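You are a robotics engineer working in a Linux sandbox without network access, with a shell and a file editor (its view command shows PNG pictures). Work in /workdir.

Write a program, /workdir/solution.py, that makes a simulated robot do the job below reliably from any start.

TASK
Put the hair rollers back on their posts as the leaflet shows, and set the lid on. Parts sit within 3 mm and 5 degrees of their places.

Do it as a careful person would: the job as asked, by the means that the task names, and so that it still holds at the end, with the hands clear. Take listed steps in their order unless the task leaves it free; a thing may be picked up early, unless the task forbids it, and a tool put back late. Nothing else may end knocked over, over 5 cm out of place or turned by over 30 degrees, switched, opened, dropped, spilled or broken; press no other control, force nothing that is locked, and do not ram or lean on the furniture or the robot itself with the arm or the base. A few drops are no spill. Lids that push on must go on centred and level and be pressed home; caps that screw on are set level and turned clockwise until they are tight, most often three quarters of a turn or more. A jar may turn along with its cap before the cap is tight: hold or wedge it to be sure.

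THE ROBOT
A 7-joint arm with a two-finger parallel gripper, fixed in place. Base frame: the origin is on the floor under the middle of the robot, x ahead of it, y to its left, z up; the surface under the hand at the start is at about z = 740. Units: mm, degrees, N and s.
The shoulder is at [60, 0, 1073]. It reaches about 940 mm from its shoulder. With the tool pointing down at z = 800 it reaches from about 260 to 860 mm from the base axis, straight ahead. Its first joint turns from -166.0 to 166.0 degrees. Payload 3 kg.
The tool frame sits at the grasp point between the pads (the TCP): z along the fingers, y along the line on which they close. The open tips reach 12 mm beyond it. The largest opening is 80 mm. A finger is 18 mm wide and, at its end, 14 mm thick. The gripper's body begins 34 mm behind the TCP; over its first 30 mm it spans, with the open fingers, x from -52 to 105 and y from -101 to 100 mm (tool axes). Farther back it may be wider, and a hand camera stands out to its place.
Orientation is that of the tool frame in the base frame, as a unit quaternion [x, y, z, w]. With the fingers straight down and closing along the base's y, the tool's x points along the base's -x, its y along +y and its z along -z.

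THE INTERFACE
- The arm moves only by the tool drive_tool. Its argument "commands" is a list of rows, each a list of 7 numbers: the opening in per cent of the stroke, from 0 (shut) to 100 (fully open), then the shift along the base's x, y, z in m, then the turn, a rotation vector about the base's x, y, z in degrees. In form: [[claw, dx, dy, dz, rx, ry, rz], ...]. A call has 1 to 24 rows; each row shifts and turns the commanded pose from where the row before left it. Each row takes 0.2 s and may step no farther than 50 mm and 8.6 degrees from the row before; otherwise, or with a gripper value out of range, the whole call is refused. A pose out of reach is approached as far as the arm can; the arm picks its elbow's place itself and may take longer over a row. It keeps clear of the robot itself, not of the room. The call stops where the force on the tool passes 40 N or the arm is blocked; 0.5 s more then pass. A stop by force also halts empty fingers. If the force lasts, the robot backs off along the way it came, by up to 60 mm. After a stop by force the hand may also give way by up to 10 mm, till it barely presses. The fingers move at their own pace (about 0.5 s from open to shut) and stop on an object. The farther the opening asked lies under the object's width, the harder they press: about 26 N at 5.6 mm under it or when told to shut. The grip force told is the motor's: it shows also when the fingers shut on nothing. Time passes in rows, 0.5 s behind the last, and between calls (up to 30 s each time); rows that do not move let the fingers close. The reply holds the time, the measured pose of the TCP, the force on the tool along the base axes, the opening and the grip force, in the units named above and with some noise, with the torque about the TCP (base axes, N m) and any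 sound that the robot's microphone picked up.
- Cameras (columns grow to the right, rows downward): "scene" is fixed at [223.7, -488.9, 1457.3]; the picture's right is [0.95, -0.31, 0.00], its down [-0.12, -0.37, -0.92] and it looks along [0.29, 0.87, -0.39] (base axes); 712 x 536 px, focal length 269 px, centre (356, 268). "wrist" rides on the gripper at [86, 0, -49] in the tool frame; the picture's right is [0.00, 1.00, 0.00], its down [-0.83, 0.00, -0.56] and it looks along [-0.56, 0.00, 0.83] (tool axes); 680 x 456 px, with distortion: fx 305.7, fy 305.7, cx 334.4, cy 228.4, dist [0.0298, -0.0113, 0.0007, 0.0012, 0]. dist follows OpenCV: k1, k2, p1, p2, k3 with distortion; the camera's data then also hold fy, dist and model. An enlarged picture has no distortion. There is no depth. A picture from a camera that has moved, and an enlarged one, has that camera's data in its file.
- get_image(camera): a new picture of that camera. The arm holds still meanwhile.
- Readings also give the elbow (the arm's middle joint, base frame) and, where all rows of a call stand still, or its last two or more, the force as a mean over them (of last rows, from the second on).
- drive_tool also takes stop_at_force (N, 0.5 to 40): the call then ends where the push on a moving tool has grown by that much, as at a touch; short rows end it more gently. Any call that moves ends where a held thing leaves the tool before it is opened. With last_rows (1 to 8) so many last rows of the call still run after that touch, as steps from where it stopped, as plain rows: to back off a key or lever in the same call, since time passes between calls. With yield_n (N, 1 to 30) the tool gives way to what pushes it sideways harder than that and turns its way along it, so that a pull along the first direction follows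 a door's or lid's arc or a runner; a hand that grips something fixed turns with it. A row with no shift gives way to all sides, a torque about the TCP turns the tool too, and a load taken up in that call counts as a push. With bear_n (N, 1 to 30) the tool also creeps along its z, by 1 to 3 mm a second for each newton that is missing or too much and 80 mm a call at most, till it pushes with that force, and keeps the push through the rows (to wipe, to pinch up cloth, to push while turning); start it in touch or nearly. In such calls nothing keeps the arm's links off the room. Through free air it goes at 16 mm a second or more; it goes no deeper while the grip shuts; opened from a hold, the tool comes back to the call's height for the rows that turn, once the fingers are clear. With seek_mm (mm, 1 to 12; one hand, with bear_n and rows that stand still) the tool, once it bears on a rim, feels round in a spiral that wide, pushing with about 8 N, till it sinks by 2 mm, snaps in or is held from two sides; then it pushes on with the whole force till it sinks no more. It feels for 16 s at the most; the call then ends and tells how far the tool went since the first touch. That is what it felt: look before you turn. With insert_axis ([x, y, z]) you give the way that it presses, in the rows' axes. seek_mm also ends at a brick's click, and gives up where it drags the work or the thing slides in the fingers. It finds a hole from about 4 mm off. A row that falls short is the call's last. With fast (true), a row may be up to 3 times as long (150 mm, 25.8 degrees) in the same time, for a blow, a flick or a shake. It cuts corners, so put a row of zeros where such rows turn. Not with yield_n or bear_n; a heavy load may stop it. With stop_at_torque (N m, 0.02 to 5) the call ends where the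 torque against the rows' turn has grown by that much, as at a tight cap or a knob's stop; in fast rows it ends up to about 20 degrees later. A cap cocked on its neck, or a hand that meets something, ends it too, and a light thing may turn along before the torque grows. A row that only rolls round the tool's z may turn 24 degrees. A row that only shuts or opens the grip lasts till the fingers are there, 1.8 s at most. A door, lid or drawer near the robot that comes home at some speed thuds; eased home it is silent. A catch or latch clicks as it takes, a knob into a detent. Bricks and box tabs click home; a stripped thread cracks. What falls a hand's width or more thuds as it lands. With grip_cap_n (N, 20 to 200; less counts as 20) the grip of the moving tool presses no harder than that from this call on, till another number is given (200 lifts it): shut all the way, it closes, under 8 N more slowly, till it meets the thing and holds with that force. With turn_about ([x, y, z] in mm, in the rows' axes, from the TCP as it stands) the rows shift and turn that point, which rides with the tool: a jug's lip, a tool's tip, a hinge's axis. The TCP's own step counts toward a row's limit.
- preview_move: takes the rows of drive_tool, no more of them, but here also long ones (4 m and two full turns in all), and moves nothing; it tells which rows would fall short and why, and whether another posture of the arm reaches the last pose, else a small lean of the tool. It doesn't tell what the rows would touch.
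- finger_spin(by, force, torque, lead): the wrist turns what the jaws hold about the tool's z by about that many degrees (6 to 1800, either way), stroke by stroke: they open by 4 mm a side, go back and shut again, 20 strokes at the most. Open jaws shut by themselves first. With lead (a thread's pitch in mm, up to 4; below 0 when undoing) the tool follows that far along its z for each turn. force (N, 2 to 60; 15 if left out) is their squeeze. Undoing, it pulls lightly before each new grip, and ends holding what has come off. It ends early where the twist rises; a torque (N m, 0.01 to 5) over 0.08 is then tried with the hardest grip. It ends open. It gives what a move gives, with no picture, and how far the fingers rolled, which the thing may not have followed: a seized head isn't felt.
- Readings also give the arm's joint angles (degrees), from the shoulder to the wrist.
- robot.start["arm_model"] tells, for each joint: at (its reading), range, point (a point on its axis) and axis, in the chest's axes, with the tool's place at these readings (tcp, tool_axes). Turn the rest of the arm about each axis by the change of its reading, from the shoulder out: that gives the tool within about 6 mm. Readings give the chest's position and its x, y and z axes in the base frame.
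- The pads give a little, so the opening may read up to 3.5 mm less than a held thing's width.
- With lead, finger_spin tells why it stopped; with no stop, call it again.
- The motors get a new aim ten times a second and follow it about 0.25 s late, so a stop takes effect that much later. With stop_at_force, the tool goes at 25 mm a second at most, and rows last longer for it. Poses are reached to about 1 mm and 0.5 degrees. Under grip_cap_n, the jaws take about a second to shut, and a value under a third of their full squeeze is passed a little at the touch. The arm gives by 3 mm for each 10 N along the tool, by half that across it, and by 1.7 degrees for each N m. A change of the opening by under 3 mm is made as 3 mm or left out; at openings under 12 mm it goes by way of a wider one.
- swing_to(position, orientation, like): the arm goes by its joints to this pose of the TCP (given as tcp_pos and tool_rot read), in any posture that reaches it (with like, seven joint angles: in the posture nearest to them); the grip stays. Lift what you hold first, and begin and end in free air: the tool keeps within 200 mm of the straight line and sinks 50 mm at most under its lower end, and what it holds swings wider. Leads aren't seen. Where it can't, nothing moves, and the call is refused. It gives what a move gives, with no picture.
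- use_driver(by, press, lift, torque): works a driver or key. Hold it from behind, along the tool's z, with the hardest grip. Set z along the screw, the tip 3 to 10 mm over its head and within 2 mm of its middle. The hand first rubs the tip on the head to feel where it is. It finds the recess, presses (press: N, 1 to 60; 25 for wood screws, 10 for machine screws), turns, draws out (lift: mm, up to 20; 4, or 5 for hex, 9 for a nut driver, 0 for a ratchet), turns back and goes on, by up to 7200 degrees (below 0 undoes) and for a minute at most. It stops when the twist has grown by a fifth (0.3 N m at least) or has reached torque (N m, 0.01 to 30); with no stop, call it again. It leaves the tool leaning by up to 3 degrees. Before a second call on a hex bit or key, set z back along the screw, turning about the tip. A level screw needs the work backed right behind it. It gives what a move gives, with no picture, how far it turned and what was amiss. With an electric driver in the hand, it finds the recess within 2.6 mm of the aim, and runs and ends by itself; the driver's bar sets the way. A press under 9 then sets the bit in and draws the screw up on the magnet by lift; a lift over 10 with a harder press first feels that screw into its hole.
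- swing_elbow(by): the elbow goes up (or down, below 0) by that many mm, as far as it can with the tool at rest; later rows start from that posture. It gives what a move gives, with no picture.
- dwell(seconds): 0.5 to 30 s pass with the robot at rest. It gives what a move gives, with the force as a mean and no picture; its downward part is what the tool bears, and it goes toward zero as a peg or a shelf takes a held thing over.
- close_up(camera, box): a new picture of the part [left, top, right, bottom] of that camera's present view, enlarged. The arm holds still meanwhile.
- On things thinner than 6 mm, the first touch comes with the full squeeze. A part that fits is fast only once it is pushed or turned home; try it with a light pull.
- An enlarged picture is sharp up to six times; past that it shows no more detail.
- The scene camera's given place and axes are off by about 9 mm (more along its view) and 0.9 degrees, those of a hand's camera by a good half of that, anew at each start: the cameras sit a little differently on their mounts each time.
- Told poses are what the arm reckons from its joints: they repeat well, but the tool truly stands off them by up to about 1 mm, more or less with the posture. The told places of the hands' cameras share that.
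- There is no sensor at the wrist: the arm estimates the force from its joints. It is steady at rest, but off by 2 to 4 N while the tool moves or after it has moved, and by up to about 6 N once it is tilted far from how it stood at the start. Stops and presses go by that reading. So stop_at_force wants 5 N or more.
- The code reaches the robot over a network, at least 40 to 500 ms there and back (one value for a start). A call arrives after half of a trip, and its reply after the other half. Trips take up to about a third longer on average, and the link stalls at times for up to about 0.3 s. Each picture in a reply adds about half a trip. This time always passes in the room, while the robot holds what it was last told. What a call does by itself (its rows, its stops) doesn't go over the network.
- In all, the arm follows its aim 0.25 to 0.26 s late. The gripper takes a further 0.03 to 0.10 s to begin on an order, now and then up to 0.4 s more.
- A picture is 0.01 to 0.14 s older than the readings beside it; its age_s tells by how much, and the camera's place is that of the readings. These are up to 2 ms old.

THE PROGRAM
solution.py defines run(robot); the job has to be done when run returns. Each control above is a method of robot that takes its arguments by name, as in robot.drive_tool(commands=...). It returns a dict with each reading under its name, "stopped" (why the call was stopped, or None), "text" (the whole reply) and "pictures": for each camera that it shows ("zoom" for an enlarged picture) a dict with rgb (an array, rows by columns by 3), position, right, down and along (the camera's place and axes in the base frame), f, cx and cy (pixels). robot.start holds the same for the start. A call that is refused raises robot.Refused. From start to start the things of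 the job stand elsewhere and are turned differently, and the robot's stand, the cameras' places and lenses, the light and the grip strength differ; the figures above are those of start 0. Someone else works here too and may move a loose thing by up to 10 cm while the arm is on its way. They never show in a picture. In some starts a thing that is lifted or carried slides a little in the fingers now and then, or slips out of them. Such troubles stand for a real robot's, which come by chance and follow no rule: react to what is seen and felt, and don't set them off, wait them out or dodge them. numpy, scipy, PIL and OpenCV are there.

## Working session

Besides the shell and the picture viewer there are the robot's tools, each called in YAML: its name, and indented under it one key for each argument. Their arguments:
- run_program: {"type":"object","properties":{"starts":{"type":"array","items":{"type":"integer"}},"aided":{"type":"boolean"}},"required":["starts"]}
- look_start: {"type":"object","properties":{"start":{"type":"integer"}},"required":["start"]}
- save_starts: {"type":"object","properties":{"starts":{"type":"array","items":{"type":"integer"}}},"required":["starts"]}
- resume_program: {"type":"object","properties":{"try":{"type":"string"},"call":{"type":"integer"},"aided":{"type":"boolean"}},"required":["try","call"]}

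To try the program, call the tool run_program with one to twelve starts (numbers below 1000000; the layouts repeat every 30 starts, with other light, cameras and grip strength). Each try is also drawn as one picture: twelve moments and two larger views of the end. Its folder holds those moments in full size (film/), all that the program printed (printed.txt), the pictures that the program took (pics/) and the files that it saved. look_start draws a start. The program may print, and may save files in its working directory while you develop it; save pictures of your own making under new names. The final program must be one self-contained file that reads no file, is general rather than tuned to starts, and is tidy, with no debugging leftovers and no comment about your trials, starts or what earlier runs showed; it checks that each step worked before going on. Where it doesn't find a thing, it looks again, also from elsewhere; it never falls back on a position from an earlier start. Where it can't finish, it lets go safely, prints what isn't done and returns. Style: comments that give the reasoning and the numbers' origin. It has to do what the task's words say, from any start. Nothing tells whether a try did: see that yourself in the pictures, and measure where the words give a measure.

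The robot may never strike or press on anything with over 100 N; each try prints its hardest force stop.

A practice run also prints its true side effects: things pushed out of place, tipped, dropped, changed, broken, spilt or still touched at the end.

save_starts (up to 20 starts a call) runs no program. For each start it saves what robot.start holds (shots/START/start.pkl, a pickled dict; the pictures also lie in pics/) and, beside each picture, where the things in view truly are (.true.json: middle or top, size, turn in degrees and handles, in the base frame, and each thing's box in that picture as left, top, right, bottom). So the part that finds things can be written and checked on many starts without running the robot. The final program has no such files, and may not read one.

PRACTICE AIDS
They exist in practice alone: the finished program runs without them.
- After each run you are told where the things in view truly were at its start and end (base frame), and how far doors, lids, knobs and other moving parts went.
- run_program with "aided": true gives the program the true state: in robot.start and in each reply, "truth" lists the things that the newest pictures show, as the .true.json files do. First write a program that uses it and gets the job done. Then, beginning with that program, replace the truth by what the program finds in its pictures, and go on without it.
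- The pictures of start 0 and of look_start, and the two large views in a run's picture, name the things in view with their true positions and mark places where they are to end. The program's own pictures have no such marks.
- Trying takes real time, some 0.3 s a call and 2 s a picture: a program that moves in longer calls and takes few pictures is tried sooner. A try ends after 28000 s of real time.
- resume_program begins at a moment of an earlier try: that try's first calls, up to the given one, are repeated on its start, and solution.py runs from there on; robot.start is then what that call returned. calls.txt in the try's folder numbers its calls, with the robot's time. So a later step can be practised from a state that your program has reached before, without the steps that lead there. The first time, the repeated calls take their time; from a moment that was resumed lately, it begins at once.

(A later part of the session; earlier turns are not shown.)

```bash
cd /workdir; cat src/30_plan.py src/60_arm.py
```

```text
# ---------------------------------------------------------------------------------
# Reach and clearance. A pose of the hand is [x, y, z, yaw, pitch, roll]. With all three
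# angles zero the fingers point down and the camera is on the -x side. Pitch turns about
# the closing line and raises the camera; yaw is not wrapped, as it winds the last joint.
# ---------------------------------------------------------------------------------

STROKE = 80.0
FINGER_REACH, FINGER_DEPTH = 12.0, 34.0     # from the TCP to the tips, and back to the hand's body
CAMERA_IN_TOOL = np.array([86.0, 0.0, -49.0])
CAMERA_SLANT = 34.0     # it looks towards the fingers by this much
# Link lengths, from robot.start["arm_model"].
SHOULDER = np.array([60.0, 0.0, 1073.0])
UPPER_ARM, FOREARM, FOREARM_KINK = 326.6, 392.8, 12.1
WRIST_BACK, WRIST_ASIDE = 207.0, 88.0
LAST_JOINT = (-209.0, 119.0)
LEAST_SPAN = 245.0      # from shoulder to wrist, with the elbow 8 degrees short of its stop


def tool_axes(poses):
    poses = np.asarray(poses, float)
    down = np.diag([-1.0, 1.0, -1.0])
    return turn("z", poses[..., 3]) @ turn("x", poses[..., 5]) @ turn("y", poses[..., 4]) @ down


def tool_frame(pose):
    return Frame(np.array(pose[:3], float), tool_axes(pose))


def shifted(poses, shift):
    poses = np.array(poses, float)
    poses[..., :3] += shift
    return poses


def way_out(poses):
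    """The direction in which the open fingers leave a part: upwards, square to the closing line."""
    closing = tool_axes(poses)[..., 1]
    return unit(UP - closing * closing[..., 2:])


def posture(poses):
    """The arm with its elbow up: spare reach, spare angle of the wrist's joints, wrist, forearm."""
    axes = tool_axes(poses)
    along = axes[..., 2]
    knuckle = poses[:, :3] - WRIST_BACK * along
    forearm = unit(knuckle - SHOULDER)
    for _ in range(6):      # the wrist's offset lies in the plane of the forearm and the tool
        aside = unit(forearm - along * np.sum(forearm * along, 1, keepdims=True))
        wrist = knuckle - WRIST_ASIDE * aside
        span = np.linalg.norm(wrist - SHOULDER, axis=1)
        line = unit(wrist - SHOULDER)
        cosine = (span ** 2 + FOREARM ** 2 - UPPER_ARM ** 2) / (2 * span * FOREARM)
        dip = (np.arccos(np.clip(cosine, -1, 1)) - np.radians(FOREARM_KINK))[:, None]
        forearm = line * np.cos(dip) - unit(UP - line * line[:, 2:]) * np.sin(dip)
    last = np.degrees(np.arctan2(np.sum(aside * axes[..., 1], 1), -np.sum(aside * axes[..., 0], 1)))
    wound = heading(wrist - SHOULDER) - poses[:, 3]
    last = wound + wrap(last - wound)
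    # With the tool in line with the forearm, or bent upwards from it, the wrist would have to flip over.
    bend = angle_between(forearm, along)
    side = unit(np.cross(UP, line))
    twist = np.degrees(np.arctan2(np.sum(along * side, 1), np.sum(along * np.cross(side, forearm), 1)))
    spare_angle = np.min([last - LAST_JOINT[0], LAST_JOINT[1] - last, bend, 165 - bend, 105 - np.abs(twist)], axis=0)
    return np.minimum(UPPER_ARM + FOREARM - span, (span - LEAST_SPAN) / 3), spare_angle, wrist, forearm


def balls(radius, *values):
    points = lattice(*values)
    return np.column_stack([points, np.full(len(points), radius)])


def finger_balls(width):
    """Both fingers as balls [x, y, z, radius]: 18 x 14 mm tips that slant outwards higher up."""
    one = np.vstack([balls(2, (-7, 0, 7), (2, 12), (10, 1, -8)),
                     balls(2, (-8, 0, 8), (9, 18), (-17,)),
                     balls(2, (-9, 0, 9), (13, 24), (-27,))]) + [0, width / 2, 0, 0]
    return np.vstack([one, one * [1, -1, 1, 1]])


# The rest of the hand, after the task's figures, side views from the scene camera and touches on the table.
HAND_BALLS = np.vstack([
    balls(10, (-10, 10), np.linspace(-91, 91, 15), (-44,)),     # the body's lower face
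    balls(12, (-16, 16), np.linspace(-89, 89, 9), (-66, -92, -120)),
    balls(6, (-46, -32), (-15, 0, 15), (-52, -68, -83)),        # the box opposite the camera
    *(balls(5, (x,), (-11, 0, 11), (z,)) for x, z in ((95, -53), (105, -68), (80, -62), (89, -78))),    # the camera
    balls(14, (93,), (0,), (-65,)),
    balls(10, (45, 65), (0,), (-84,)),                          # its bracket
    balls(50, (0,), (0,), (-150, -190, -230, -270)),            # the last joint's housing
])

# What is built round the heater's site, triangulated like the parts.
LEAFLET_HALF_WIDTH, LEAFLET_LENGTH, LEAFLET_LEAN = 210.0, 297.0, 25.0      # an A3 board that leans back
LEAFLET_NEAR_X = 210.0  # about here its foot is looked for
SIDE_WALL_Y, BACK_WALL_X, TABLE_FRONT_X = 385.0, 405.0, -340.0
NEIGHBOUR_Y = -388.0    # here another job's things begin
NEIGHBOUR_BOXES = (     # lower and upper corners
    ((-46, -520, 0), (136, -390, 99)),          # a wooden stand
    ((-30, -440, 0), (125, -398, 136)),         # the pumps that stand in it
    ((-135, -900, 0), (-85, -388, 30)),         # a row of collars
    ((-135, -1200, 0), (405, -520, 140)),       # a tray and bottles
)


def box_distance(points, low, high):
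    beyond = np.maximum(np.subtract(low, points), np.subtract(points, high))
    return np.linalg.norm(np.maximum(beyond, 0), axis=-1) + np.minimum(beyond.max(-1), 0)


def rod_distance(points, middle, axis, radius, length):
    offset = points - middle
    along = offset @ axis
    out = np.sqrt(np.maximum(np.sum(offset * offset, -1) - along ** 2, 0)) - radius
    over = np.abs(along) - length / 2
    return np.hypot(np.maximum(out, 0), np.maximum(over, 0)) + np.minimum(np.maximum(out, over), 0)


def lid_balls(lid):
    """Points along the lid's lower and upper edge. Its frame's origin is on the floor under its middle."""
    x, y = LID_HALF
    heights = (0, LID_HEIGHT)
    points = np.vstack([lattice(np.linspace(-x, x, 17), (-y, y), heights), lattice((-x, x), np.linspace(-y, y, 13), heights)])
    return np.column_stack([lid.outer(points), np.zeros(len(points))])


def roller_balls(roller):
    """A chain of balls that stands for a carried roller."""
    radius = roller.size.radius
    steps = np.linspace(-1, 1, 5)[:, None] * (ROLLER_LENGTH / 2 - radius / 2)
    return np.column_stack([roller.middle + steps * roller.axis, np.full(5, radius)])


class Bench:
    """Where things are, as far as is known, and how far the robot keeps from them."""

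    def __init__(self, site):
        self.site = site        # under the heater as first found, with x away from the robot
        self.heater = site
        self.loose = []         # rollers that are not on a post
        self.filled = set()     # numbers of the seats that have their roller
        self.snags = []         # poses that the hand could not get to, whatever the model says
        self.lid = None         # its frame, while it stands somewhere
        self.leaflet = None     # at the middle of its foot, z up its face and x into it

    @property
    def table(self):
        return self.site.origin[2]

    def seated(self):
        return [seat for number, seat in enumerate(seats(self.heater)) if number in self.filled]

    def missing(self, size):
        return len(size.row_y) - sum(roller.size is size for roller in self.loose + self.seated())

    def leaning(self, x, y):
        return self.site @ Frame(np.array([x, y, 0.0]), turn("y", LEAFLET_LEAN))

    def boards(self):
        """The leaning boards as (frame, half width). One that isn't located is taken to fill its whole stretch."""
        ours = (self.leaflet, LEAFLET_HALF_WIDTH + 2) if self.leaflet else (self.leaning(LEAFLET_NEAR_X - 20, 0), 350)
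        return ours, (self.leaning(LEAFLET_NEAR_X, NEIGHBOUR_Y - 420), 400)

    def over_heater(self, point):
        return (np.abs(self.heater.inner(point)[:2]) < HEATER_HALF).all()

    def on_table(self, point):
        """Whether a roller can be there; this rules out the ones printed on the leaflet."""
        x, y, _ = self.site.inner(point)
        for board, half in self.boards():
            depth, aside, _ = board.inner([point[0], point[1], self.table])
            if depth > -5 and abs(aside) < half + 3:
                return False
        return TABLE_FRONT_X - 20 < x < BACK_WALL_X and NEIGHBOUR_Y - 200 < y < SIDE_WALL_Y

    def distance(self, points, ignore=()):
        """From points to the nearest thing other than the table top."""
        local = self.site.inner(points)
        found = [SIDE_WALL_Y - local[..., 1], BACK_WALL_X - local[..., 0],
                 box_distance(self.heater.inner(points), (*-HEATER_HALF, -50), (*HEATER_HALF, DECK_HEIGHT))]
        found += [box_distance(local, low, high) for low, high in NEIGHBOUR_BOXES]
        found += [box_distance(board.inner(points), (0, -half, -100), (200, half, LEAFLET_LENGTH))
                  for board, half in self.boards()]
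        if self.lid is not None and "lid" not in ignore:
            found.append(box_distance(self.lid.inner(points), (*-LID_HALF, -50), (*LID_HALF, LID_HEIGHT)))
            found.append(box_distance(self.lid.raised(HANDLE_LEVEL).inner(points), -HANDLE_HALF, HANDLE_HALF))
        nearest = np.min(found, axis=0)

        # Posts and rollers concern only the points that are low down.
        low = local[..., 2] < DECK_HEIGHT + ROLLER_LENGTH + 90
        rods = [] if "posts" in ignore else posts(self.heater)
        rods += [(roller.middle, roller.axis, roller.size.radius, ROLLER_LENGTH)
                 for roller in self.loose + self.seated() if roller not in ignore]
        low_points = points[low]
        nearest[low] = np.min([nearest[low]] + [rod_distance(low_points, *rod) for rod in rods], axis=0)
        return nearest

    def clearance(self, poses, width, ignore=(), load=None):
        """The least gap round the fingers, hand, wrist and load (balls in the tool frame) at each pose."""
        poses = np.atleast_2d(poses)
        fingers = finger_balls(width)
        hand = np.vstack([fingers, HAND_BALLS] + ([] if load is None else [load]))
        points = poses[:, None, :3] + hand[:, :3] @ tool_axes(poses).transpose(0, 2, 1)
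        _, _, wrist, forearm = posture(poses)
        arm = wrist[:, None] - forearm[:, None] * np.array([0, 80, 160, 240])[:, None]
        points = np.concatenate([points, arm], axis=1)
        radius = np.r_[hand[:, 3], np.full(4, 72)]
        over_table = points[..., 2] - self.table - radius
        # The table's height is well known, so the finger tips need only 1.5 mm over it.
        tips = over_table[:, :len(fingers)]
        tips[tips > 1.5] = np.inf
        over_table[:, len(fingers) + len(HAND_BALLS):len(hand)] = np.inf    # a load may be set down on it
        gaps = over_table.min(axis=1)
        free = gaps > 0
        gaps[free] = np.minimum(gaps[free], (self.distance(points[free], ignore) - radius).min(axis=1))
        return gaps

    def best_pose(self, poses, width, ignore=(), dislike=0.0, load=None, least_gap=2.5):
        """The pose in reach that is roomiest, there and on the way down to it, and its cost.

        dislike is added to each pose's cost. Returns (None, inf) if no pose will do.
        """
        spare, spare_angle, _, _ = posture(poses)
        # Near full stretch or a joint's stop the arm follows badly, so those poses cost more.
        cost = dislike + awkwardness(poses) + 0.4 * np.maximum(25 - spare, 0) + 0.3 * np.maximum(30 - spare_angle, 0)
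        for snag in self.snags:
            cost = cost + 40 * np.maximum(1 - np.linalg.norm((poses - snag) / 45, axis=1), 0)
        order = np.argsort(cost)
        order = order[((spare > 6) & (spare_angle > 12))[order]]
        best, least = None, np.inf
        for first in range(0, len(order), 120):     # a batch at a time, for as long as one can be cheaper
            keep = order[first:first + 120]
            keep, gap = keep[cost[keep] < least], np.inf
            for back in (0, 12, 30, 60):
                if len(keep):
                    there = shifted(poses[keep], back * way_out(poses[keep]))
                    gap = np.minimum(gap, self.clearance(there, width, ignore, load))
                    total = cost[keep] + 0.25 * np.maximum(12 - gap, 0) ** 2
                    good = (gap > least_gap) & (total < least)
                    keep, gap, total = keep[good], gap[good], total[good]
            if len(keep):
                best, least = poses[keep[total.argmin()]], total.min()
        return best, least


def wound_yaws(point, yaws):
    """Each of these yaws in the windings that the last joint may allow at that point."""
    ahead = heading(np.asarray(point) - SHOULDER)
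    yaws = ahead + wrap(np.asarray(yaws, float) - ahead)
    yaws = np.concatenate([yaws, yaws + 360])
    return yaws[(yaws > ahead - 130) & (yaws < ahead + 230)]


def poses_at(point, yaws, pitches, rolls=(0,)):
    return lattice(*np.asarray(point)[:, None], wound_yaws(point, yaws), pitches, rolls)


def awkwardness(poses):
    """Other things being equal, the hand stands upright with its camera towards the robot."""
    swung = np.abs(poses[:, 3] - heading(poses[:, :3] - SHOULDER))
    return 0.01 * swung + 0.1 * np.abs(poses[:, 4]) + 0.3 * np.abs(poses[:, 5])


# ---------------------------------------------------------------------------------
# The arm
# ---------------------------------------------------------------------------------

SQUEEZE = 30.0      # N: a cap slows the jaws, and this one is just over their full squeeze of about 26
USUAL_JOINTS = (0, 0, 125, 0, 55, 0)    # after the first: elbow up and wrist untwisted, at a lookout


def lookout(bearing):
    """A pose so high and so close to the robot that the hand is clear of the bench, wherever that is."""
    return np.array([*(SHOULDER + turn("z", bearing) @ [420, 0, 20]), bearing, 0, 0])


class Arm:
    """Moves by poses, and takes pictures with the hand camera."""

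    def __init__(self, robot):
        self.robot = robot
        self.camera = Camera()
        self.claw = 100.0
        self.tangled = False    # whether a move ended with joints at their stops
        self.note(robot.start)
        self.camera_axes = tool_frame(self.pose).axes.T @ told_frame(robot.start["pictures"]["wrist"]).axes
        # The told camera place is off its nominal one by a part that turns with the hand (up to 5 mm)
        # and a part that doesn't (1.5 mm). Each picture adds three equations for them, good to 0.2 mm.
        self.equations = [np.column_stack([np.diag(0.2 / np.repeat([5, 1.5], 3)), np.zeros(6)])]

    def note(self, reply):
        self.width, self.joints = reply["gripper_width"], reply["joint angles"]
        self.force = np.array(reply["force"], float)
        self.locate(Frame(np.array(reply["tcp_pos"], float), Rotation.from_quat(reply["tool_rot"]).as_matrix()))

    def locate(self, tool):
        yaw, roll, pitch = Rotation.from_matrix(tool.axes @ np.diag([-1, 1, -1])).as_euler("ZXY", degrees=True)
        wound = heading(tool.origin - SHOULDER) - self.joints[6]
        self.pose = np.array([*tool.origin, wound + wrap(yaw - wound), pitch, roll])

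    def send(self, rows, **options):
        """Run rows in calls of 24 at most. Returns why they were stopped, or None."""
        for first in range(0, len(rows), 24):
            commands = [[self.claw, *map(float, row)] for row in rows[first:first + 24]]
            reply = self.robot.drive_tool(commands=commands, **options)
            self.note(reply)
            if reply["stopped"]:
                return reply["stopped"]
        return None

    def drive(self, way, stride=40.0, rest=0, **options):
        """Go through the way points. Returns why the arm was stopped, or None."""
        poses = [self.pose]
        for goal in way:
            if np.abs(goal - poses[-1]).max() > 0.05:
                poses.extend(between(poses[-1], np.asarray(goal), stride))
        poses = np.array(poses)
        axes = tool_axes(poses)
        turns = [Rotation.from_matrix(b @ a.T).as_rotvec(degrees=True) for a, b in zip(axes, axes[1:])]
        rows = [np.r_[step / 1000, twist] for step, twist in zip(np.diff(poses[:, :3], axis=0), turns)]
        return self.send(rows + [np.zeros(6)] * rest, **options)

    def move(self, way, stride=40.0):
        """Go through free air, and check that the arm got there."""
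        stopped = self.drive(way, stride, rest=1)
        miss = np.abs(self.pose - way[-1])
        free = not stopped and np.linalg.norm(self.force) < 12
        if free and (miss[:3].max() > 2.5 or miss[3:].max() > 1.5) and miss.max() < 30:
            stopped = self.drive(way[-1:], stride, rest=1)
            miss = np.abs(self.pose - way[-1])
        if stopped or miss[:3].max() > 5 or miss[3:].max() > 3:
            self.tangled = free
            raise Setback(f"the arm did not get where it was sent ({stopped or np.round(miss)})")

    def untangle(self):
        """Rise, and swing the arm by its joints into its usual posture."""
        bearing = heading(self.pose[:3] - SHOULDER)
        goal = lookout(bearing)
        self.drive([np.r_[self.pose[:2], max(goal[2] - 30, self.pose[2]), self.pose[3:]]])
        self.note(self.robot.swing_to(position=goal[:3].tolist(), orientation=Rotation.from_matrix(tool_axes(goal)).as_quat().tolist(),
                                      like=[float(bearing), *USUAL_JOINTS]))
        self.tangled = False

    def rest(self):
        self.send([np.zeros(6)] * 2)

    def feel(self, goal, force):
        """Go slowly towards a pose until the push has grown by force. Returns how far short the tool ends."""
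        way = goal - self.pose
        length = np.linalg.norm(way[:3])
        # The touch is expected in the last 10 mm; at half the pace there, it doesn't knock.
        self.drive([goal - way * left / length for left in (10, 7.5, 5, 2.5) if left < length] + [goal],
                   stride=5.0, stop_at_force=force)
        return (goal - self.pose)[:3] @ way[:3] / length

    def seek(self, radius):
        """Bear down lightly and feel round for the place where the held part sinks in."""
        self.send([np.zeros(6)] * 4, bear_n=8, seek_mm=radius, insert_axis=[0, 0, -1])

    def aim_fingers(self, width):
        """The opening for the next rows."""
        self.claw = float(np.clip(100 * width / STROKE, 0, 100))

    def open_to(self, width):
        self.aim_fingers(width)
        self.rest()

    def shut(self, span):
        """Pause just short of the part, then close under a force cap: jaws that snap shut can jam it."""
        rows = [[100 * width / STROKE] + [0] * 6 for width in (span + 5, span + 1.5, span + 1.5, 0, 0)]
        reply = self.robot.drive_tool(commands=rows, grip_cap_n=SQUEEZE)
        self.note(reply)
        self.claw = 0.0
        if reply["stopped"]:
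            self.rest()

    def holds(self, span):
        """Whether the fingers stand as on a part that wide: the pads give by up to 3.5 mm, and it may sit askew."""
        return self.claw == 0 and span - 6 < self.width < span + 4.5

    def view(self, picture):
        """A hand-camera picture that was taken in the present pose."""
        tool, told = tool_frame(self.pose), told_frame(picture)
        self.equations.append(np.column_stack([tool.axes, np.eye(3), told.origin - tool.outer(CAMERA_IN_TOOL)]))
        rows = np.vstack(self.equations)
        turning, self.camera.drift = np.linalg.lstsq(rows[:, :6], rows[:, 6], rcond=None)[0].reshape(2, 3)
        mount = Frame(CAMERA_IN_TOOL + turning, self.camera_axes)
        view = View(picture, self.camera, Frame(told.origin - self.camera.drift, told.axes) @ mount.inverse())
        view.hide_fingers(self.width)
        return view

    def look(self):
        view = self.view(self.robot.get_image(camera="wrist")["pictures"]["wrist"])
        self.locate(view.tool)      # the camera's pose is told more finely, and later, than the tool's
        return view
```

```bash
cd /workdir; cat src/35_grasp.py
```

```text
# ---------------------------------------------------------------------------------
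# Grasps and places
# ---------------------------------------------------------------------------------

GRIP_DEPTH = 8.0    # under a roller's top: the pads cover its cap, and only the slim tips go between neighbours
TAKE_GAP, LEAVE_GAP = 6.0, 3.0      # between a pad and the part, on the way to it and from it
ALL_ROUND = np.arange(0, 360, 7.5)
PITCHES = (0, 10, -10, 20, -20, 30, 40, 46)     # lowered by over 20 degrees the camera is the hand's lowest part
STAND_PITCH = 45.0  # half the quarter turn that stands a roller up


@dataclass
class Grasp:
    pose: np.ndarray
    span: float     # the part's width between the pads
    cost: float
    gap: float = TAKE_GAP


def cheapest(grasps):
    return min((grasp for grasp in grasps if grasp.pose is not None), key=lambda grasp: grasp.cost, default=None)


def top_grasp(bench, roller, pitches, gap=TAKE_GAP, ignore=()):
    """For a roller that stands, on the table or on its post."""
    span = 2 * roller.size.radius
    poses = poses_at(max(roller.top, roller.foot, key=UP.dot) - GRIP_DEPTH * UP, ALL_ROUND, pitches)
    poses, lifts = raised(poses, (0, 4))
    pose, cost = bench.best_pose(poses, span + 2 * gap, [roller, *ignore], lifts)
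    return cheapest([Grasp(pose, span, cost, gap)])


def mounting_grasp(bench, roller, seat):
    """A grasp whose pitch also suits the post, since the roller keeps its tilt in the fingers."""
    options = []
    for pitch in PITCHES:
        take = top_grasp(bench, roller, (pitch,))
        leave = take and top_grasp(bench, seat, (pitch,), LEAVE_GAP, [roller])
        if leave:
            options.append(Grasp(take.pose, take.span, take.cost + leave.cost))
    return cheapest(options)


def raised(poses, lifts):
    """Each pose drawn back by each lift, which keeps the finger tips off the table; and those lifts."""
    return (np.vstack([shifted(poses, lift * way_out(poses)) for lift in lifts]), np.repeat(lifts, len(poses)))


def standing_up_poses(roller):
    """Across a lying roller's cap, slanted towards its hole."""
    point = roller.top - 10 * roller.axis
    return raised(poses_at(point, [heading(roller.axis)], (STAND_PITCH - 4, STAND_PITCH), (-6, 0, 6)), (1, 3, 5))


def standing_up_grasp(bench, roller, ignore=()):
    poses, lifts = standing_up_poses(roller)
    span = 2 * roller.size.radius
    pose, cost = bench.best_pose(poses, span + 2 * TAKE_GAP, [roller, *ignore], 0.5 * lifts - 0.3 * (poses[:, 4] - STAND_PITCH))
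    return cheapest([Grasp(pose, span, cost)])


def loose_poses(roller, endways, most_skew):
    """Poses all round a roller, across it or by its ends, and how much each is disliked.

    The closing line may be askew by most_skew degrees, as the pads turn the roller square.
    """
    poses = poses_at(roller.middle, heading(roller.axis) + ALL_ROUND, np.arange(-50, 61, 10), np.arange(-32, 33, 8))
    skew = np.abs(np.degrees(np.arcsin(np.minimum(np.abs(tool_axes(poses)[..., 1] @ roller.axis), 1))) - 90 * endways)
    poses, skew = poses[skew < most_skew], skew[skew < most_skew]
    axes, found, dislike = tool_axes(poses), [], []
    for shift, lift in lattice((0, -6, 6) if endways else (0, -12, 12, -23, 23), (0, 3.5, 7)):
        # The pads may sit off the middle of an end face, or anywhere along the flank.
        offset = shift * (axes[..., 0] if endways else roller.axis) + lift * way_out(poses)
        depth = np.sum(offset * axes[..., 2], 1) + np.max((roller.middle - roller.rims()) @ axes[..., 2].T, axis=0)
        fits = (depth < FINGER_DEPTH - 4.5) & (endways | (np.abs(offset @ roller.axis) < 27.5))
        found.append(shifted(poses, offset)[fits])
        dislike.append(0.5 * lift + (0.6 * abs(shift) + skew[fits] if endways else 0.1 * abs(shift) + 0.5 * skew[fits]))
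    return np.vstack(found), np.concatenate(dislike)


def carrying_grasp(bench, roller, ignore=()):
    """Any grasp that gets a roller out of where it is. Where room is short, the fingers open less."""
    for gap, most_skew, least_gap in ((TAKE_GAP, 12, 2.5), (LEAVE_GAP, 5, 1)):
        options = []
        for endways in (False, True):
            span = ROLLER_LENGTH if endways else 2 * roller.size.radius
            poses, dislike = loose_poses(roller, endways, most_skew)
            if len(poses):
                pose, cost = bench.best_pose(poses, span + 2 * gap, [roller, *ignore], dislike, least_gap=least_gap)
                options.append(Grasp(pose, span, cost + 6 * endways + 5 * (TAKE_GAP - gap), gap))
        if cheapest(options):
            return cheapest(options)
    return None


def moving_grasp(bench, roller, ignore=()):
    """The grasp by which to move a roller: one that brings it nearer to standing dot up, if there is one."""
    righting = None
    if roller.upright:
        righting = top_grasp(bench, roller, PITCHES, ignore=ignore) or top_grasp(bench, roller, PITCHES, LEAVE_GAP, ignore)
    elif roller.top_known and abs(roller.axis[2]) < 0.2:
        righting = standing_up_grasp(bench, roller, ignore)
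    elif roller.top_known and roller.axis[2] < -0.99:       # on its head: it is first laid down
        righting = top_grasp(bench, roller, (-STAND_PITCH,), ignore=ignore)
    return righting or carrying_grasp(bench, roller, ignore)


def in_the_way(bench, roller):
    """The neighbour to move so that the hand can get at a roller, or None if that won't help.

    One is taken off its post again only if moving loose ones is not enough.
    """
    bare = copy(bench)
    bare.loose, bare.filled = bench.loose + bench.seated(), set()
    for movable in (bench.loose, bare.loose):
        others = [other for other in movable if other is not roller]
        grasp = moving_grasp(bare, roller, others)
        if grasp:
            way = shifted([grasp.pose] * 3, np.outer((0, 12, 30), way_out(grasp.pose)))
            gaps = [bare.clearance(way, grasp.span + 2 * grasp.gap, set(bare.loose) - {other}).min() for other in others]
            return next((others[n] for n in np.argsort(gaps)[:4] if moving_grasp(bare, others[n])), None)
    return None


def endangered(bench, number):
    """A loose roller that the hand could hardly get at any more once that seat is filled, or None."""
    later = copy(bench)
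    later.filled = bench.filled | {number}
    seat = seats(bench.heater)[number]
    for roller in bench.loose:
        if np.linalg.norm(roller.middle - seat.middle) < 170:
            now, then = carrying_grasp(bench, roller), carrying_grasp(later, roller)
            if now and (then is None or then.cost > now.cost + 15):
                return roller
    return None


def centred(held):
    """A roller in the tool frame as the closing pads leave it: midway between them, and square to them."""
    endways = abs(held.axis[1]) > 0.7
    axis = unit(held.axis * ([0, 1, 0] if endways else [1, 0, 1]))
    return Roller(held.size, held.middle * [1, 0, 1], axis, held.top_known)


def holding_poses(held, middle, yaws, lying=False):
    """Poses that put a held roller (in the tool frame) at middle, upright or level."""
    x, y, z = held.axis * [-1, 1, -1]       # as the hand holds it with all angles zero
    if not lying:
        sign = 1 if held.top_known else np.sign(z)
        pitch, roll = np.degrees([np.arctan2(-sign * x, sign * z), np.arctan2(sign * y, np.hypot(x, z))])
    elif abs(y) < 0.7:
        pitch, roll = np.degrees(np.arctan(z / x)), 0
    else:
        pitch, roll = 0, -np.degrees(np.arctan(z / y))
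    poses = poses_at(middle, yaws, (pitch,), (roll,))
    return shifted(poses, -tool_axes(poses) @ held.middle)


def free_spots(bench, near):
    """Places on the table with room round them, the nearest and roomiest first."""
    spots = bench.site.outer(lattice(np.arange(TABLE_FRONT_X + 90, 160, 30), np.arange(-330, 241, 30), (20,)))
    room = bench.distance(spots)
    for snag in bench.snags:
        room = np.minimum(room, np.linalg.norm(spots[:, :2] - snag[:2], axis=1) - 50)
    cramped = np.maximum(430 - np.linalg.norm(spots[:, :2] - SHOULDER[:2], axis=1), 0)     # the arm has to fold up there
    cost = 0.1 * np.linalg.norm(spots - near, axis=1) + 0.4 * cramped - np.minimum(room, 110)
    return [spots[n] - 20 * UP for n in np.argsort(cost) if room[n] > 45]


def spot_to_stand(bench, held, span, near):
    """The pose in which to stand the held roller on the table."""
    options = []
    for spot in free_spots(bench, near)[:40]:
        poses = holding_poses(held, spot + UP * ROLLER_LENGTH / 2, ALL_ROUND[::2])
        pose, cost = bench.best_pose(poses, span + 2 * TAKE_GAP, least_gap=4)
        if pose is not None:
            options.append(Grasp(pose, span, cost))
        if len(options) == 5:
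            break
    return cheapest(options)


def spot_to_lay(bench, held, span, near):
    """The pose in which to lay the held roller down, turned so that it can then be stood up."""
    options = []
    for spot in free_spots(bench, near)[:40]:
        poses = holding_poses(held, spot + UP * (held.size.radius + 0.5), ALL_ROUND[::3], lying=True)
        for pose in poses:
            pose, cost = bench.best_pose(np.array([shifted(pose, lift * UP) for lift in (0, 2, 4)]),
                                         span + 2 * LEAVE_GAP, dislike=np.array([0, 4, 8]))
            after = pose is not None and standing_up_grasp(bench, held.moved(tool_frame(pose)))
            if after:
                options.append(Grasp(pose, span, cost + 2 * after.cost))
        if len(options) >= 25:
            break
    return cheapest(options)


def spot_for(bench, held, span, near):
    """Where to put a held roller down: standing dot up, or else lying, or else standing as it is."""
    return (held.top_known and spot_to_stand(bench, held, span, near) or spot_to_lay(bench, held, span, near)
            or spot_to_stand(bench, Roller(held.size, held.middle, held.axis, False), span, near))


HANDLE_GRIP = LID_HEIGHT + 16     # even slanted, the finger tips stay 1 mm over the lid


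def lid_seat(heater):
    return heater @ Frame.level([0, 0, RIM_HEIGHT], 90)


def is_home(lid, heater):
    """Whether the lid sits round the deck, which leaves it 1.5 mm of play.

    Its height decides: with even one side on the deck, its middle would be 3 mm higher.
    """
    seat = lid_seat(heater)
    x, y, z = seat.inner(lid.origin)
    return np.hypot(x, y) < 8 and abs(z) < 1.6 and abs(wrap(lid.yaw - seat.yaw, 180)) < 5 and lid.axes[2, 2] > 0.999


def handle_pose(bench, lid, pitch, endways=False):
    """The better of the two ways round to grip the handle at that pitch, and its cost."""
    poses = []
    for way_round in (0, 180):
        axes = lid.axes @ turn("z", way_round + 90 * endways) @ turn("y", pitch)
        yaw, roll, slant = Rotation.from_matrix(axes).as_euler("ZXY", degrees=True)
        poses.append(poses_at(lid.outer(HANDLE_GRIP * UP), [yaw], (slant,), (roll,)))
    return bench.best_pose(np.vstack(poses), STROKE, ["lid"], least_gap=8)


def closing_grasp(bench, lid):
    """A grasp across the handle whose pitch suits both the lid's place and the heater."""
    options = []
    for pitch in (0, 8, -8, 16, -14, 24, 32):
        (pose, take), (_, leave) = handle_pose(bench, lid, pitch), handle_pose(bench, lid_seat(bench.heater), pitch)
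        if np.isfinite(take + leave):
            options.append(Grasp(pose, 2 * HANDLE_HALF[1], take + leave))
    return cheapest(options)


def freeing_grasp(bench, lid):
    """Any grasp of the handle, across it or by its ends, that keeps the hand's body off the lid."""
    options = []
    for endways, pitch in lattice((0, 1), np.arange(-50, 51, 5)):
        hand = tool_frame([0, 0, HANDLE_GRIP, 90 * endways, pitch, 0]).outer(HAND_BALLS[:, :3])
        if np.min(box_distance(hand, (*-LID_HALF, 0), (*LID_HALF, LID_HEIGHT)) - HAND_BALLS[:, 3]) > 6:
            pose, cost = handle_pose(bench, lid, pitch, endways)
            options.append(Grasp(pose, 2 * HANDLE_HALF[0 if endways else 1], cost + 0.1 * abs(pitch)))
    return cheapest(options)


def lid_pose(bench, held, place):
    """The pose that puts the held lid (its frame in the tool's) level at a place, either way round, and its cost."""
    x, y, z = held.axes[:, 2] * [-1, 1, -1]
    pitch, roll = np.degrees([np.arctan2(-x, z), np.arcsin(y)])
    yaw = place.yaw - heading(tool_axes([0, 0, 0, 0, pitch, roll]) @ held.axes[:, 0])
    poses = poses_at(place.origin, (yaw, yaw + 180), (pitch,), (roll,))
    return bench.best_pose(shifted(poses, -tool_axes(poses) @ held.origin), STROKE, ["lid"])


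def room_for_lid(bench, lid):
    """The gap between the lid in that place and everything else, the table's edge included."""
    edge = lid_balls(lid)[:, :3]
    return min(bench.distance(edge, ["lid"]).min(), bench.site.inner(edge)[:, 0].min() - TABLE_FRONT_X + 10)


def spot_for_lid(bench, held, near):
    """A free place on the table for the held lid, from which it is easy to put on the heater; or None."""
    options = []
    for x, y, yaw in lattice(np.arange(-220, 61, 40), np.arange(-260, 261, 40), (0, 45, 90, 135)):
        place = bench.site @ Frame.level((x, y, 0), yaw)
        cost = lid_pose(bench, held, place)[1] if room_for_lid(bench, place) > 25 else np.inf
        after = np.isfinite(cost) and closing_grasp(bench, place)
        if after:
            options.append((cost + after.cost + 0.03 * np.linalg.norm(place.origin - near), place))
    return min(options, key=lambda option: option[0])[1] if options else None


def lid_drag(bench):
    """How to slide a lid whose handle is out of reach: the pose that presses on its top, and the shift."""
    lid = bench.lid
    shifts = lattice(np.arange(-180, 1, 20), np.arange(-60, 1, 15), (0,)) @ bench.site.axes.T
    options = []
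    for shift in sorted(shifts, key=np.linalg.norm)[1:]:
        way = [Frame(lid.origin + part * shift, lid.axes) for part in (0, 0.3, 0.6, 1)]
        gaps = [room_for_lid(bench, place) for place in way]
        grasp = min(gaps[1:]) > min(gaps[0] - 1, 15) and closing_grasp(bench, way[-1])
        if grasp:
            # Pulled by a point ahead of its middle, the lid trails without turning.
            point = lid.outer(LID_HEIGHT * UP) + 85 * unit(shift) + FINGER_REACH * UP
            pose, cost = bench.best_pose(poses_at(point, ALL_ROUND, (0, 10, 20, 30, 40)), 0, ["lid"], least_gap=8)
            if pose is not None and (np.abs(lid.inner(point)[:2]) < LID_HALF - 15).all():
                options.append((cost + 2 * grasp.cost + 0.03 * np.linalg.norm(shift), pose, shift))
    return min(options, key=lambda option: option[0])[1:] if options else None


def viewpoint(bench, target, yaws, slant, distance):
    """A pose that shows the target from that far, with the camera looking about that way.

    slant is the sight line's angle from straight down. The target is kept in the part
    of the picture that the fingers leave free. Returns None if there is no such pose.
    """
    yaws = np.atleast_1d(yaws)
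    poses, dislike = [], []
    for swing, more_slant in lattice((0, -15, 15, -35, 35, -60, 60), (0, -10, 10, 20)):
        sight = np.radians(slant + more_slant)
        some = poses_at(target, yaws + swing, np.arange(-20, 41, 10))
        off_centre = np.abs(slant + more_slant - (CAMERA_SLANT - 8 - some[:, 4]))
        some = some[off_centre < 17]
        level = turn("z", some[:, 3])[..., 0]
        eye = -distance * (np.sin(sight) * level - np.cos(sight) * UP)
        poses.append(shifted(some, eye - tool_axes(some) @ CAMERA_IN_TOOL))
        dislike.append(0.25 * abs(swing) + 0.4 * abs(more_slant) + 0.15 * off_centre[off_centre < 17])
    return bench.best_pose(np.vstack(poses), STROKE, dislike=np.concatenate(dislike), least_gap=15)[0]


def between(start, goal, stride, twist=6.0):
    """Evenly spaced poses from just after start to goal."""
    turned = np.linalg.norm(goal[3:] - start[3:]) * 1.2     # a bound on the true turn at the pitches used
    count = int(np.ceil(max(np.linalg.norm(goal[:3] - start[:3]) / stride, turned / twist, 1)))
    return np.linspace(start, goal, count + 1)[1:]


def route(bench, start, goal, height, width, load=None):
    """Way points: up to that height over the table, across, and down to the goal.

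    Where the hand would brush something as it turns, it first draws back towards the robot.
    """
    def aloft(pose):
        return shifted(pose, UP * max(bench.table + height - pose[2], 0))

    def drawn_in(pose, by):
        return shifted(pose, -by * unit((pose[:3] - SHOULDER) * [1, 1, 0]))

    first, last = aloft(start), aloft(goal)
    best = None
    for out, back, higher in sorted(lattice((0, 90, 180), (0, 90, 180), (0, 70)), key=sum):
        way = [first, shifted(drawn_in(first, out), higher * UP), shifted(drawn_in(last, back), higher * UP), last]
        poses = np.vstack([between(a, b, 25, 10) for a, b in zip(way, way[1:])])
        spare, spare_angle, _, _ = posture(poses)
        gaps = bench.clearance(poses, width, load=load)
        # Nothing on the way should be tighter than the ends are anyway.
        margin = min(np.min(values - min(wish, values[0], values[-1]))
                     for values, wish in ((gaps, 25), (spare, 15), (spare_angle, 12)))
        if best is None or margin > best[0]:
            best = margin, way
        if margin > -1:
            break
    return best[1] + [goal]
```

```bash
cd /workdir; cat src/85_job.py
```

```text
# ---------------------------------------------------------------------------------
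# The job
# ---------------------------------------------------------------------------------

HOVER = 65.0        # over a grasp, for the last look at it
TOUCH = 8.0         # N: well over the force reading's error of 2 to 4 N
ONTO_POST = POST_HEIGHT - DECK_HEIGHT       # how far a roller slides down its post
MOST_STEPS, MOST_SETBACKS = 90, 10


class Job(Survey):
    def __init__(self, robot):
        super().__init__(robot)
        self.span = 0.0         # the width of what the fingers hold
        self.checked = False    # whether all rollers have been seen on their posts
        self.closed = False     # whether the lid has been seen in its place

    # ----- gripping and letting go

    def descend(self, pose):
        """Go down gently to a pose that should be free."""
        if self.arm.feel(pose, TOUCH) > 3:
            self.bench.snags.append(pose)
            raise Setback("the hand met something on its way down")

    def close_in(self, grasp):
        """From over a grasp, go down gently, shut the fingers and check their width."""
        arm = self.arm
        arm.aim_fingers(grasp.span + 2 * grasp.gap)
        arm.move([shifted(grasp.pose, back * way_out(grasp.pose)) for back in (HOVER, 45)])
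        self.descend(grasp.pose)
        arm.shut(grasp.span)
        self.span = grasp.span
        if not arm.holds(self.span):
            raise Setback(f"the fingers closed to {arm.width} mm, on a part that is {self.span:.0f} mm wide")

    def let_go(self, gap):
        """Open no wider than there is room for, and draw the fingers out upwards."""
        arm = self.arm
        arm.open_to(self.span + 2 * gap)
        self.held = self.held_lid = None
        arm.move([shifted(arm.pose, HOVER * way_out(arm.pose))], 12.0)
        arm.aim_fingers(STROKE)

    # ----- rollers

    def take(self, roller, choose):
        """Grip and lift a roller by the grasp that choose gives. False if it is no longer there to be had."""
        bench, arm = self.bench, self.arm
        grasp = choose(roller)
        for _ in range(3):
            self.travel(shifted(grasp.pose, HOVER * way_out(grasp.pose)))
            self.update(arm.look())
            roller = same_roller(roller, bench.loose)
            grasp = roller and choose(roller)
            if not grasp:
                print("  changed")
                return False
            if np.abs(shifted(grasp.pose, HOVER * way_out(grasp.pose)) - arm.pose).max() < 10:
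                break
        else:
            self.travel(shifted(grasp.pose, HOVER * way_out(grasp.pose)))
        print(" take", roller.size.name, roller.middle.round(), roller.axis.round(1), roller.top_known, grasp.pose.round(), round(grasp.cost))
        self.close_in(grasp)
        bench.loose.remove(roller)
        self.held = centred(roller.moved(tool_frame(arm.pose).inverse()))
        arm.move([shifted(arm.pose, 30 * way_out(arm.pose))], 10.0)
        return True

    def check_load(self):
        """Look at the roller in the fingers, which may have slid. Returns the view, with the roller masked."""
        view = self.arm.look()
        held, found = fit_held(self.held, view)
        print("  load", self.arm.width, "foot", (held.foot - self.held.foot).round(1), "top", (held.top - self.held.top).round(1), round(found, 2))
        if not self.arm.holds(self.span):
            raise Setback("the roller has slipped out of the fingers")
        # The fit is good to 2 mm or so, and the measure from before the grip is better than that.
        if found > 0.55 and np.linalg.norm([held.foot - self.held.foot, held.top - self.held.top], axis=1).max() > 2.4:
            self.held = held
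        view.hide(self.held.moved(view.tool).rims(3))
        mark = 0 if self.held.top_known else end_mark(view.unmasked(), self.held.moved(view.tool))
        if mark:
            self.held = Roller(self.held.size, self.held.middle, mark * self.held.axis)
        return view

    def put_down(self):
        """Set the held roller on a free patch of the table: dot up if the grasp allows it, else lying."""
        bench, arm = self.bench, self.arm
        self.travel(shifted(arm.pose, UP * (bench.table + CARRY_HEIGHT - arm.pose[2])))
        self.check_load()
        near = arm.pose[:3]
        for _ in range(3):
            held = self.held
            spot = spot_for(bench, held, self.span, near)
            if spot is None:
                raise Setback("there is no room to put a roller down")
            # Something may have been moved there, so the hand goes fast only above the lid's handle.
            self.travel(shifted(spot.pose, 105 * UP))
            self.descend(shifted(spot.pose, 25 * UP))
            self.check_load()
            if self.held is held:
                break
        short = arm.feel(shifted(spot.pose, -3 * UP), TOUCH)
        roller = self.held.moved(tool_frame(arm.pose))
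        print("  down", spot.pose.round(), round(short, 1), roller.middle.round(1), roller.axis.round(2))
        if short > 10:
            bench.snags.append(spot.pose)
            raise Setback("the roller met something on its way down to the table")
        self.let_go(TAKE_GAP)
        bench.loose.append(roller)
        self.update(arm.look())

    def relocate(self, roller):
        """Take the next step towards having a roller stand dot up on a free patch of the table."""
        bench = self.bench
        if not (roller.upright or roller.examined):
            bench.loose.remove(roller)
            self.examine(roller.size, roller.middle)
            return
        if not moving_grasp(bench, roller):
            roller = in_the_way(bench, roller)
            if roller is None:
                raise Setback("the hand can't get at a roller")
            if roller not in bench.loose:
                bench.filled = {number for number in bench.filled if not in_each_other(roller, seats(bench.heater)[number])}
                bench.loose.append(roller)
        if self.take(roller, lambda roller: moving_grasp(bench, roller)):
            self.put_down()

    def post_pose(self, number, yaws):
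        poses = holding_poses(self.held, seats(self.bench.heater)[number].middle, yaws)
        pose, _ = self.bench.best_pose(poses, self.span + 2 * LEAVE_GAP, least_gap=1)
        if pose is None:
            raise Setback("the hand has no room at the post")
        return pose

    def mount(self, number):
        """Slide the held roller down its post, let go and check that it is home."""
        bench, arm = self.bench, self.arm
        for attempt in range(3):
            if attempt:
                self.look_over_heater()
            pose = self.post_pose(number, ALL_ROUND)
            self.travel(shifted(pose, (ONTO_POST + 27) * UP))
            view = self.check_load()
            # The arm's small errors differ from pose to pose; a fit from here takes them out.
            heater, found = fit_heater(bench.heater, [view], (4, 3, 2))
            print("  heater", bench.heater.inner(heater.origin).round(1), round(found, 2))
            if found < 0.4 and not attempt:
                continue
            if found > 0.5:
                bench.heater = heater
            pose = self.post_pose(number, pose[3] + np.array([0, -7, 7]))
            arm.move([shifted(pose, (ONTO_POST + back) * UP) for back in (27, 8)])
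            short = arm.feel(shifted(pose, -2 * UP), TOUCH + 2)
            print("  mount", number, pose.round(), round(short, 1))
            if short > ONTO_POST + 6.5:
                raise Setback("something lies on the post")
            if short > ONTO_POST - 10 and attempt:      # it stands on the post's tip again
                arm.seek(4)
                short = arm.feel(np.r_[arm.pose[:2], pose[2] - 2, arm.pose[3:]], TOUCH + 6)
                print("  sought", (arm.pose - pose).round(1))
            if short < ONTO_POST / 2:       # the fit is loose: one that binds in the fingers' tilt slides home when freed
                break
        else:
            raise Setback("the roller does not go down on its post")
        self.let_go(LEAVE_GAP)
        if not is_seated(arm.look(), seats(bench.heater)[number]):
            raise Setback("the roller is not seen on its post")
        bench.filled.add(number)

    def fill(self, number):
        """Take the next step towards filling that seat."""
        bench = self.bench
        seat = seats(bench.heater)[number]
        rollers = [roller for roller in bench.loose if roller.size is seat.size]
        if not rollers:
            raise Setback(f"no {seat.size.name} roller is to be seen")
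        ready = [(mounting_grasp(bench, roller, seat), roller) for roller in rollers if roller.upright]
        _, roller = min((option for option in ready if option[0]), key=lambda option: option[0].cost, default=(0, None))
        # One that has fallen on or against the heater is in the way of all that follows.
        fallen = [one for one in bench.loose if any(map(bench.over_heater, one.rims()))]
        first = fallen[0] if fallen else endangered(bench, number)
        if roller is None or first not in (None, roller):
            self.relocate(first or rollers[0])
        elif self.take(roller, lambda roller: mounting_grasp(bench, roller, seat)):
            self.mount(number)

    # ----- the lid

    def drag_lid(self):
        """Slide a lid whose handle is out of reach nearer, with the shut finger tips pressed on its top."""
        bench, arm = self.bench, self.arm
        plan = lid_drag(bench)
        if plan is None:
            raise Setback("the lid is out of reach")
        pose, shift = plan
        print(" drag", pose.round(), shift.round())
        arm.aim_fingers(0)
        self.travel(shifted(pose, 25 * UP))
        short = arm.feel(shifted(pose, -8 * UP), TOUCH)
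        print("  touch", short, arm.force)
        if not 3 < short < 15:
            raise Setback("the finger tips did not find the lid's top")
        arm.drive([shifted(arm.pose, shift)], stride=8.0, bear_n=10)
        print("  dragged", (arm.pose - pose).round(1), arm.force)
        arm.move([shifted(arm.pose, 40 * UP)])
        arm.aim_fingers(STROKE)
        bench.lid = Frame(bench.lid.origin + shift, bench.lid.axes)

    def take_lid(self, choose):
        """Grip and lift the lid by the grasp that choose gives. False if it is no longer where it was."""
        bench, arm = self.bench, self.arm
        grasp = choose(bench, bench.lid)
        if grasp is None:
            raise Setback("the hand can't get at the lid's handle")
        self.travel(shifted(grasp.pose, HOVER * way_out(grasp.pose)))
        lid, found = fit_lid(bench.lid, [arm.look()], (10, 10, 0.01, 1e-3, 1e-3, 0.3), (5, 3, 2, 1.5))
        print(" lid", bench.lid.inner(lid.origin).round(1), round(found, 2), grasp.pose.round(), grasp.span)
        grasp = found > 0.5 and choose(bench, lid)
        if not grasp:
            return False
        self.travel(shifted(grasp.pose, HOVER * way_out(grasp.pose)))
        self.close_in(grasp)
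        self.held_lid, bench.lid = tool_frame(arm.pose).inverse() @ lid, None
        arm.move([shifted(arm.pose, 30 * UP)], 8.0)
        return True

    def check_lid(self):
        """Look at the handle in the fingers, where it may have slid."""
        view = self.arm.look()
        if not self.arm.holds(self.span):
            raise Setback("the lid has slipped out of the fingers")
        # Between the pads it can only slide along them and swing about them.
        endways = abs(self.held_lid.axes[1, 0]) > 0.7
        give = (1, 10, 10, 1, 0.05, 0.2) if endways else (10, 1, 10, 0.05, 1, 0.2)
        lid, found = fit_lid(view.tool @ self.held_lid, [view.unmasked()], give, (7, 5, 3, 2, 1.5, 1))
        step = (view.tool @ self.held_lid).inverse() @ lid
        print("  in hand", step.origin.round(1), Rotation.from_matrix(step.axes).as_rotvec(degrees=True).round(1), round(found, 2))
        if found > 0.5:
            self.held_lid = view.tool.inverse() @ lid

    def lower_lid(self, place):
        """Carry the held lid to a place and lower it until it bears. Returns whether it got all the way down."""
        bench, arm = self.bench, self.arm

        def pose_there():
            pose, _ = lid_pose(bench, self.held_lid, place)
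            if pose is None:
                raise Setback("the hand has no room to put the lid down")
            return pose

        self.travel(shifted(pose_there(), (bench.table + LID_CARRY_HEIGHT - place.origin[2]) * UP))
        # The last look is taken just before the lid's edge gets to the deck.
        for height in (DECK_HEIGHT - RIM_HEIGHT + 8, -3):
            self.check_lid()
            pose = pose_there()
            arm.move([np.r_[pose[:2], arm.pose[2], pose[3:]]])
            over = arm.feel(shifted(pose, height * UP), TOUCH + 4) + height
            print("  set", pose.round(1), round(over, 1), (arm.pose - pose).round(1), arm.force)
            if over > max(height, 0) + 3.5:     # resting on the deck's edge it would be 6.5 mm high
                return False
        return True

    def leave_lid(self):
        self.bench.lid = tool_frame(self.arm.pose) @ self.held_lid
        self.let_go(TAKE_GAP)

    def park_lid(self):
        """Stand the held lid on the table, which also frees the heater for a fresh look."""
        place = spot_for_lid(self.bench, self.held_lid, self.arm.pose[:3])
        if place is None:
            raise Setback("there is no room to put the lid down")
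        self.lower_lid(place)
        self.leave_lid()
        self.checked = False

    def close(self):
        """Take the next step towards having the lid on."""
        bench = self.bench
        self.measure_lid()
        off = lid_seat(bench.heater).inverse() @ bench.lid
        print(" lid at", off.origin.round(1), Rotation.from_matrix(off.axes).as_euler("ZXY", degrees=True).round(1))
        if is_home(bench.lid, bench.heater):
            self.closed = True
        elif bench.lid.origin[2] > bench.table + 6:     # only standing on the table is it known to be level
            if self.take_lid(freeing_grasp):
                self.park_lid()
        elif closing_grasp(bench, bench.lid) is None:
            self.drag_lid()
        elif self.take_lid(closing_grasp):
            if not self.lower_lid(lid_seat(bench.heater)):
                raise Setback("the lid does not go down on the heater")
            self.leave_lid()

    # ----- the whole

    def check_seats(self):
        """Before the lid goes on, see that every roller is still home."""
        bench = self.bench
        views = self.look_over_heater()
        self.checked = all(any(is_seated(view, seat) for view in views) for seat in seats(bench.heater))
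        if not self.checked:
            raise Setback("a roller is not seen on its post")

    def empty_hand(self):
        """Put down what the fingers still hold, and draw them out of wherever they are."""
        bench, arm = self.bench, self.arm
        arm.rest()
        if arm.tangled:
            arm.untangle()
        if self.held and arm.holds(self.span):
            self.put_down()
        elif self.held_lid and arm.holds(self.span):
            self.park_lid()
        elif arm.claw < 100:
            if self.held_lid:       # it is somewhere under the hand
                bench.lid = Frame.level([*arm.pose[:2], bench.table + RIM_HEIGHT], arm.pose[3])
            self.span = arm.width
            self.let_go(LEAVE_GAP)

    def work(self):
        """Go on step by step. After a setback, find out afresh where everything is."""
        setbacks, unsure = 0, any(map(self.bench.missing, SIZES))
        for _ in range(MOST_STEPS):
            try:
                if unsure:
                    self.empty_hand()
                    if not self.checked:
                        self.look_again()
                    unsure = False
                empty = sorted(set(range(ROLLER_COUNT)) - self.bench.filled)
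                if empty:
                    self.fill(empty[0])
                elif not self.checked:
                    self.check_seats()
                else:
                    self.close()
            except (Setback, self.robot.Refused) as setback:
                print("Setback:", setback)
                setbacks, unsure = setbacks + 1, True
            if self.closed or setbacks >= MOST_SETBACKS:
                return

    def withdraw(self):
        """Leave with empty fingers. What they still hold is first lowered until it rests on something."""
        bench, arm = self.bench, self.arm
        if arm.holds(self.span):
            arm.feel(np.r_[arm.pose[:2], bench.table + FINGER_REACH, arm.pose[3:]], TOUCH)
            self.let_go(LEAVE_GAP)
        arm.aim_fingers(STROKE)
        self.travel(np.r_[bench.site.outer([-230, -80, 250]), wound_yaws(bench.site.origin, [bench.site.yaw])[0], 0, 0])

    def report(self):
        filled = len(self.bench.filled) if self.bench else 0
        if filled < ROLLER_COUNT:
            print(f"Not done: {ROLLER_COUNT - filled} of the rollers are not on their posts.")
        print("Done: the rollers are on their posts and the lid is on." if self.closed else "Not done: the lid is not on.")


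def run(robot):
    np.set_printoptions(suppress=True)
    job = Job(robot)
    for stages in ((job.set_up, job.work), (job.withdraw,)):
        try:
            for stage in stages:
                stage()
        except (Setback, robot.Refused) as setback:
            print("Setback:", setback)
        if job.bench is None:
            break
    job.report()
```

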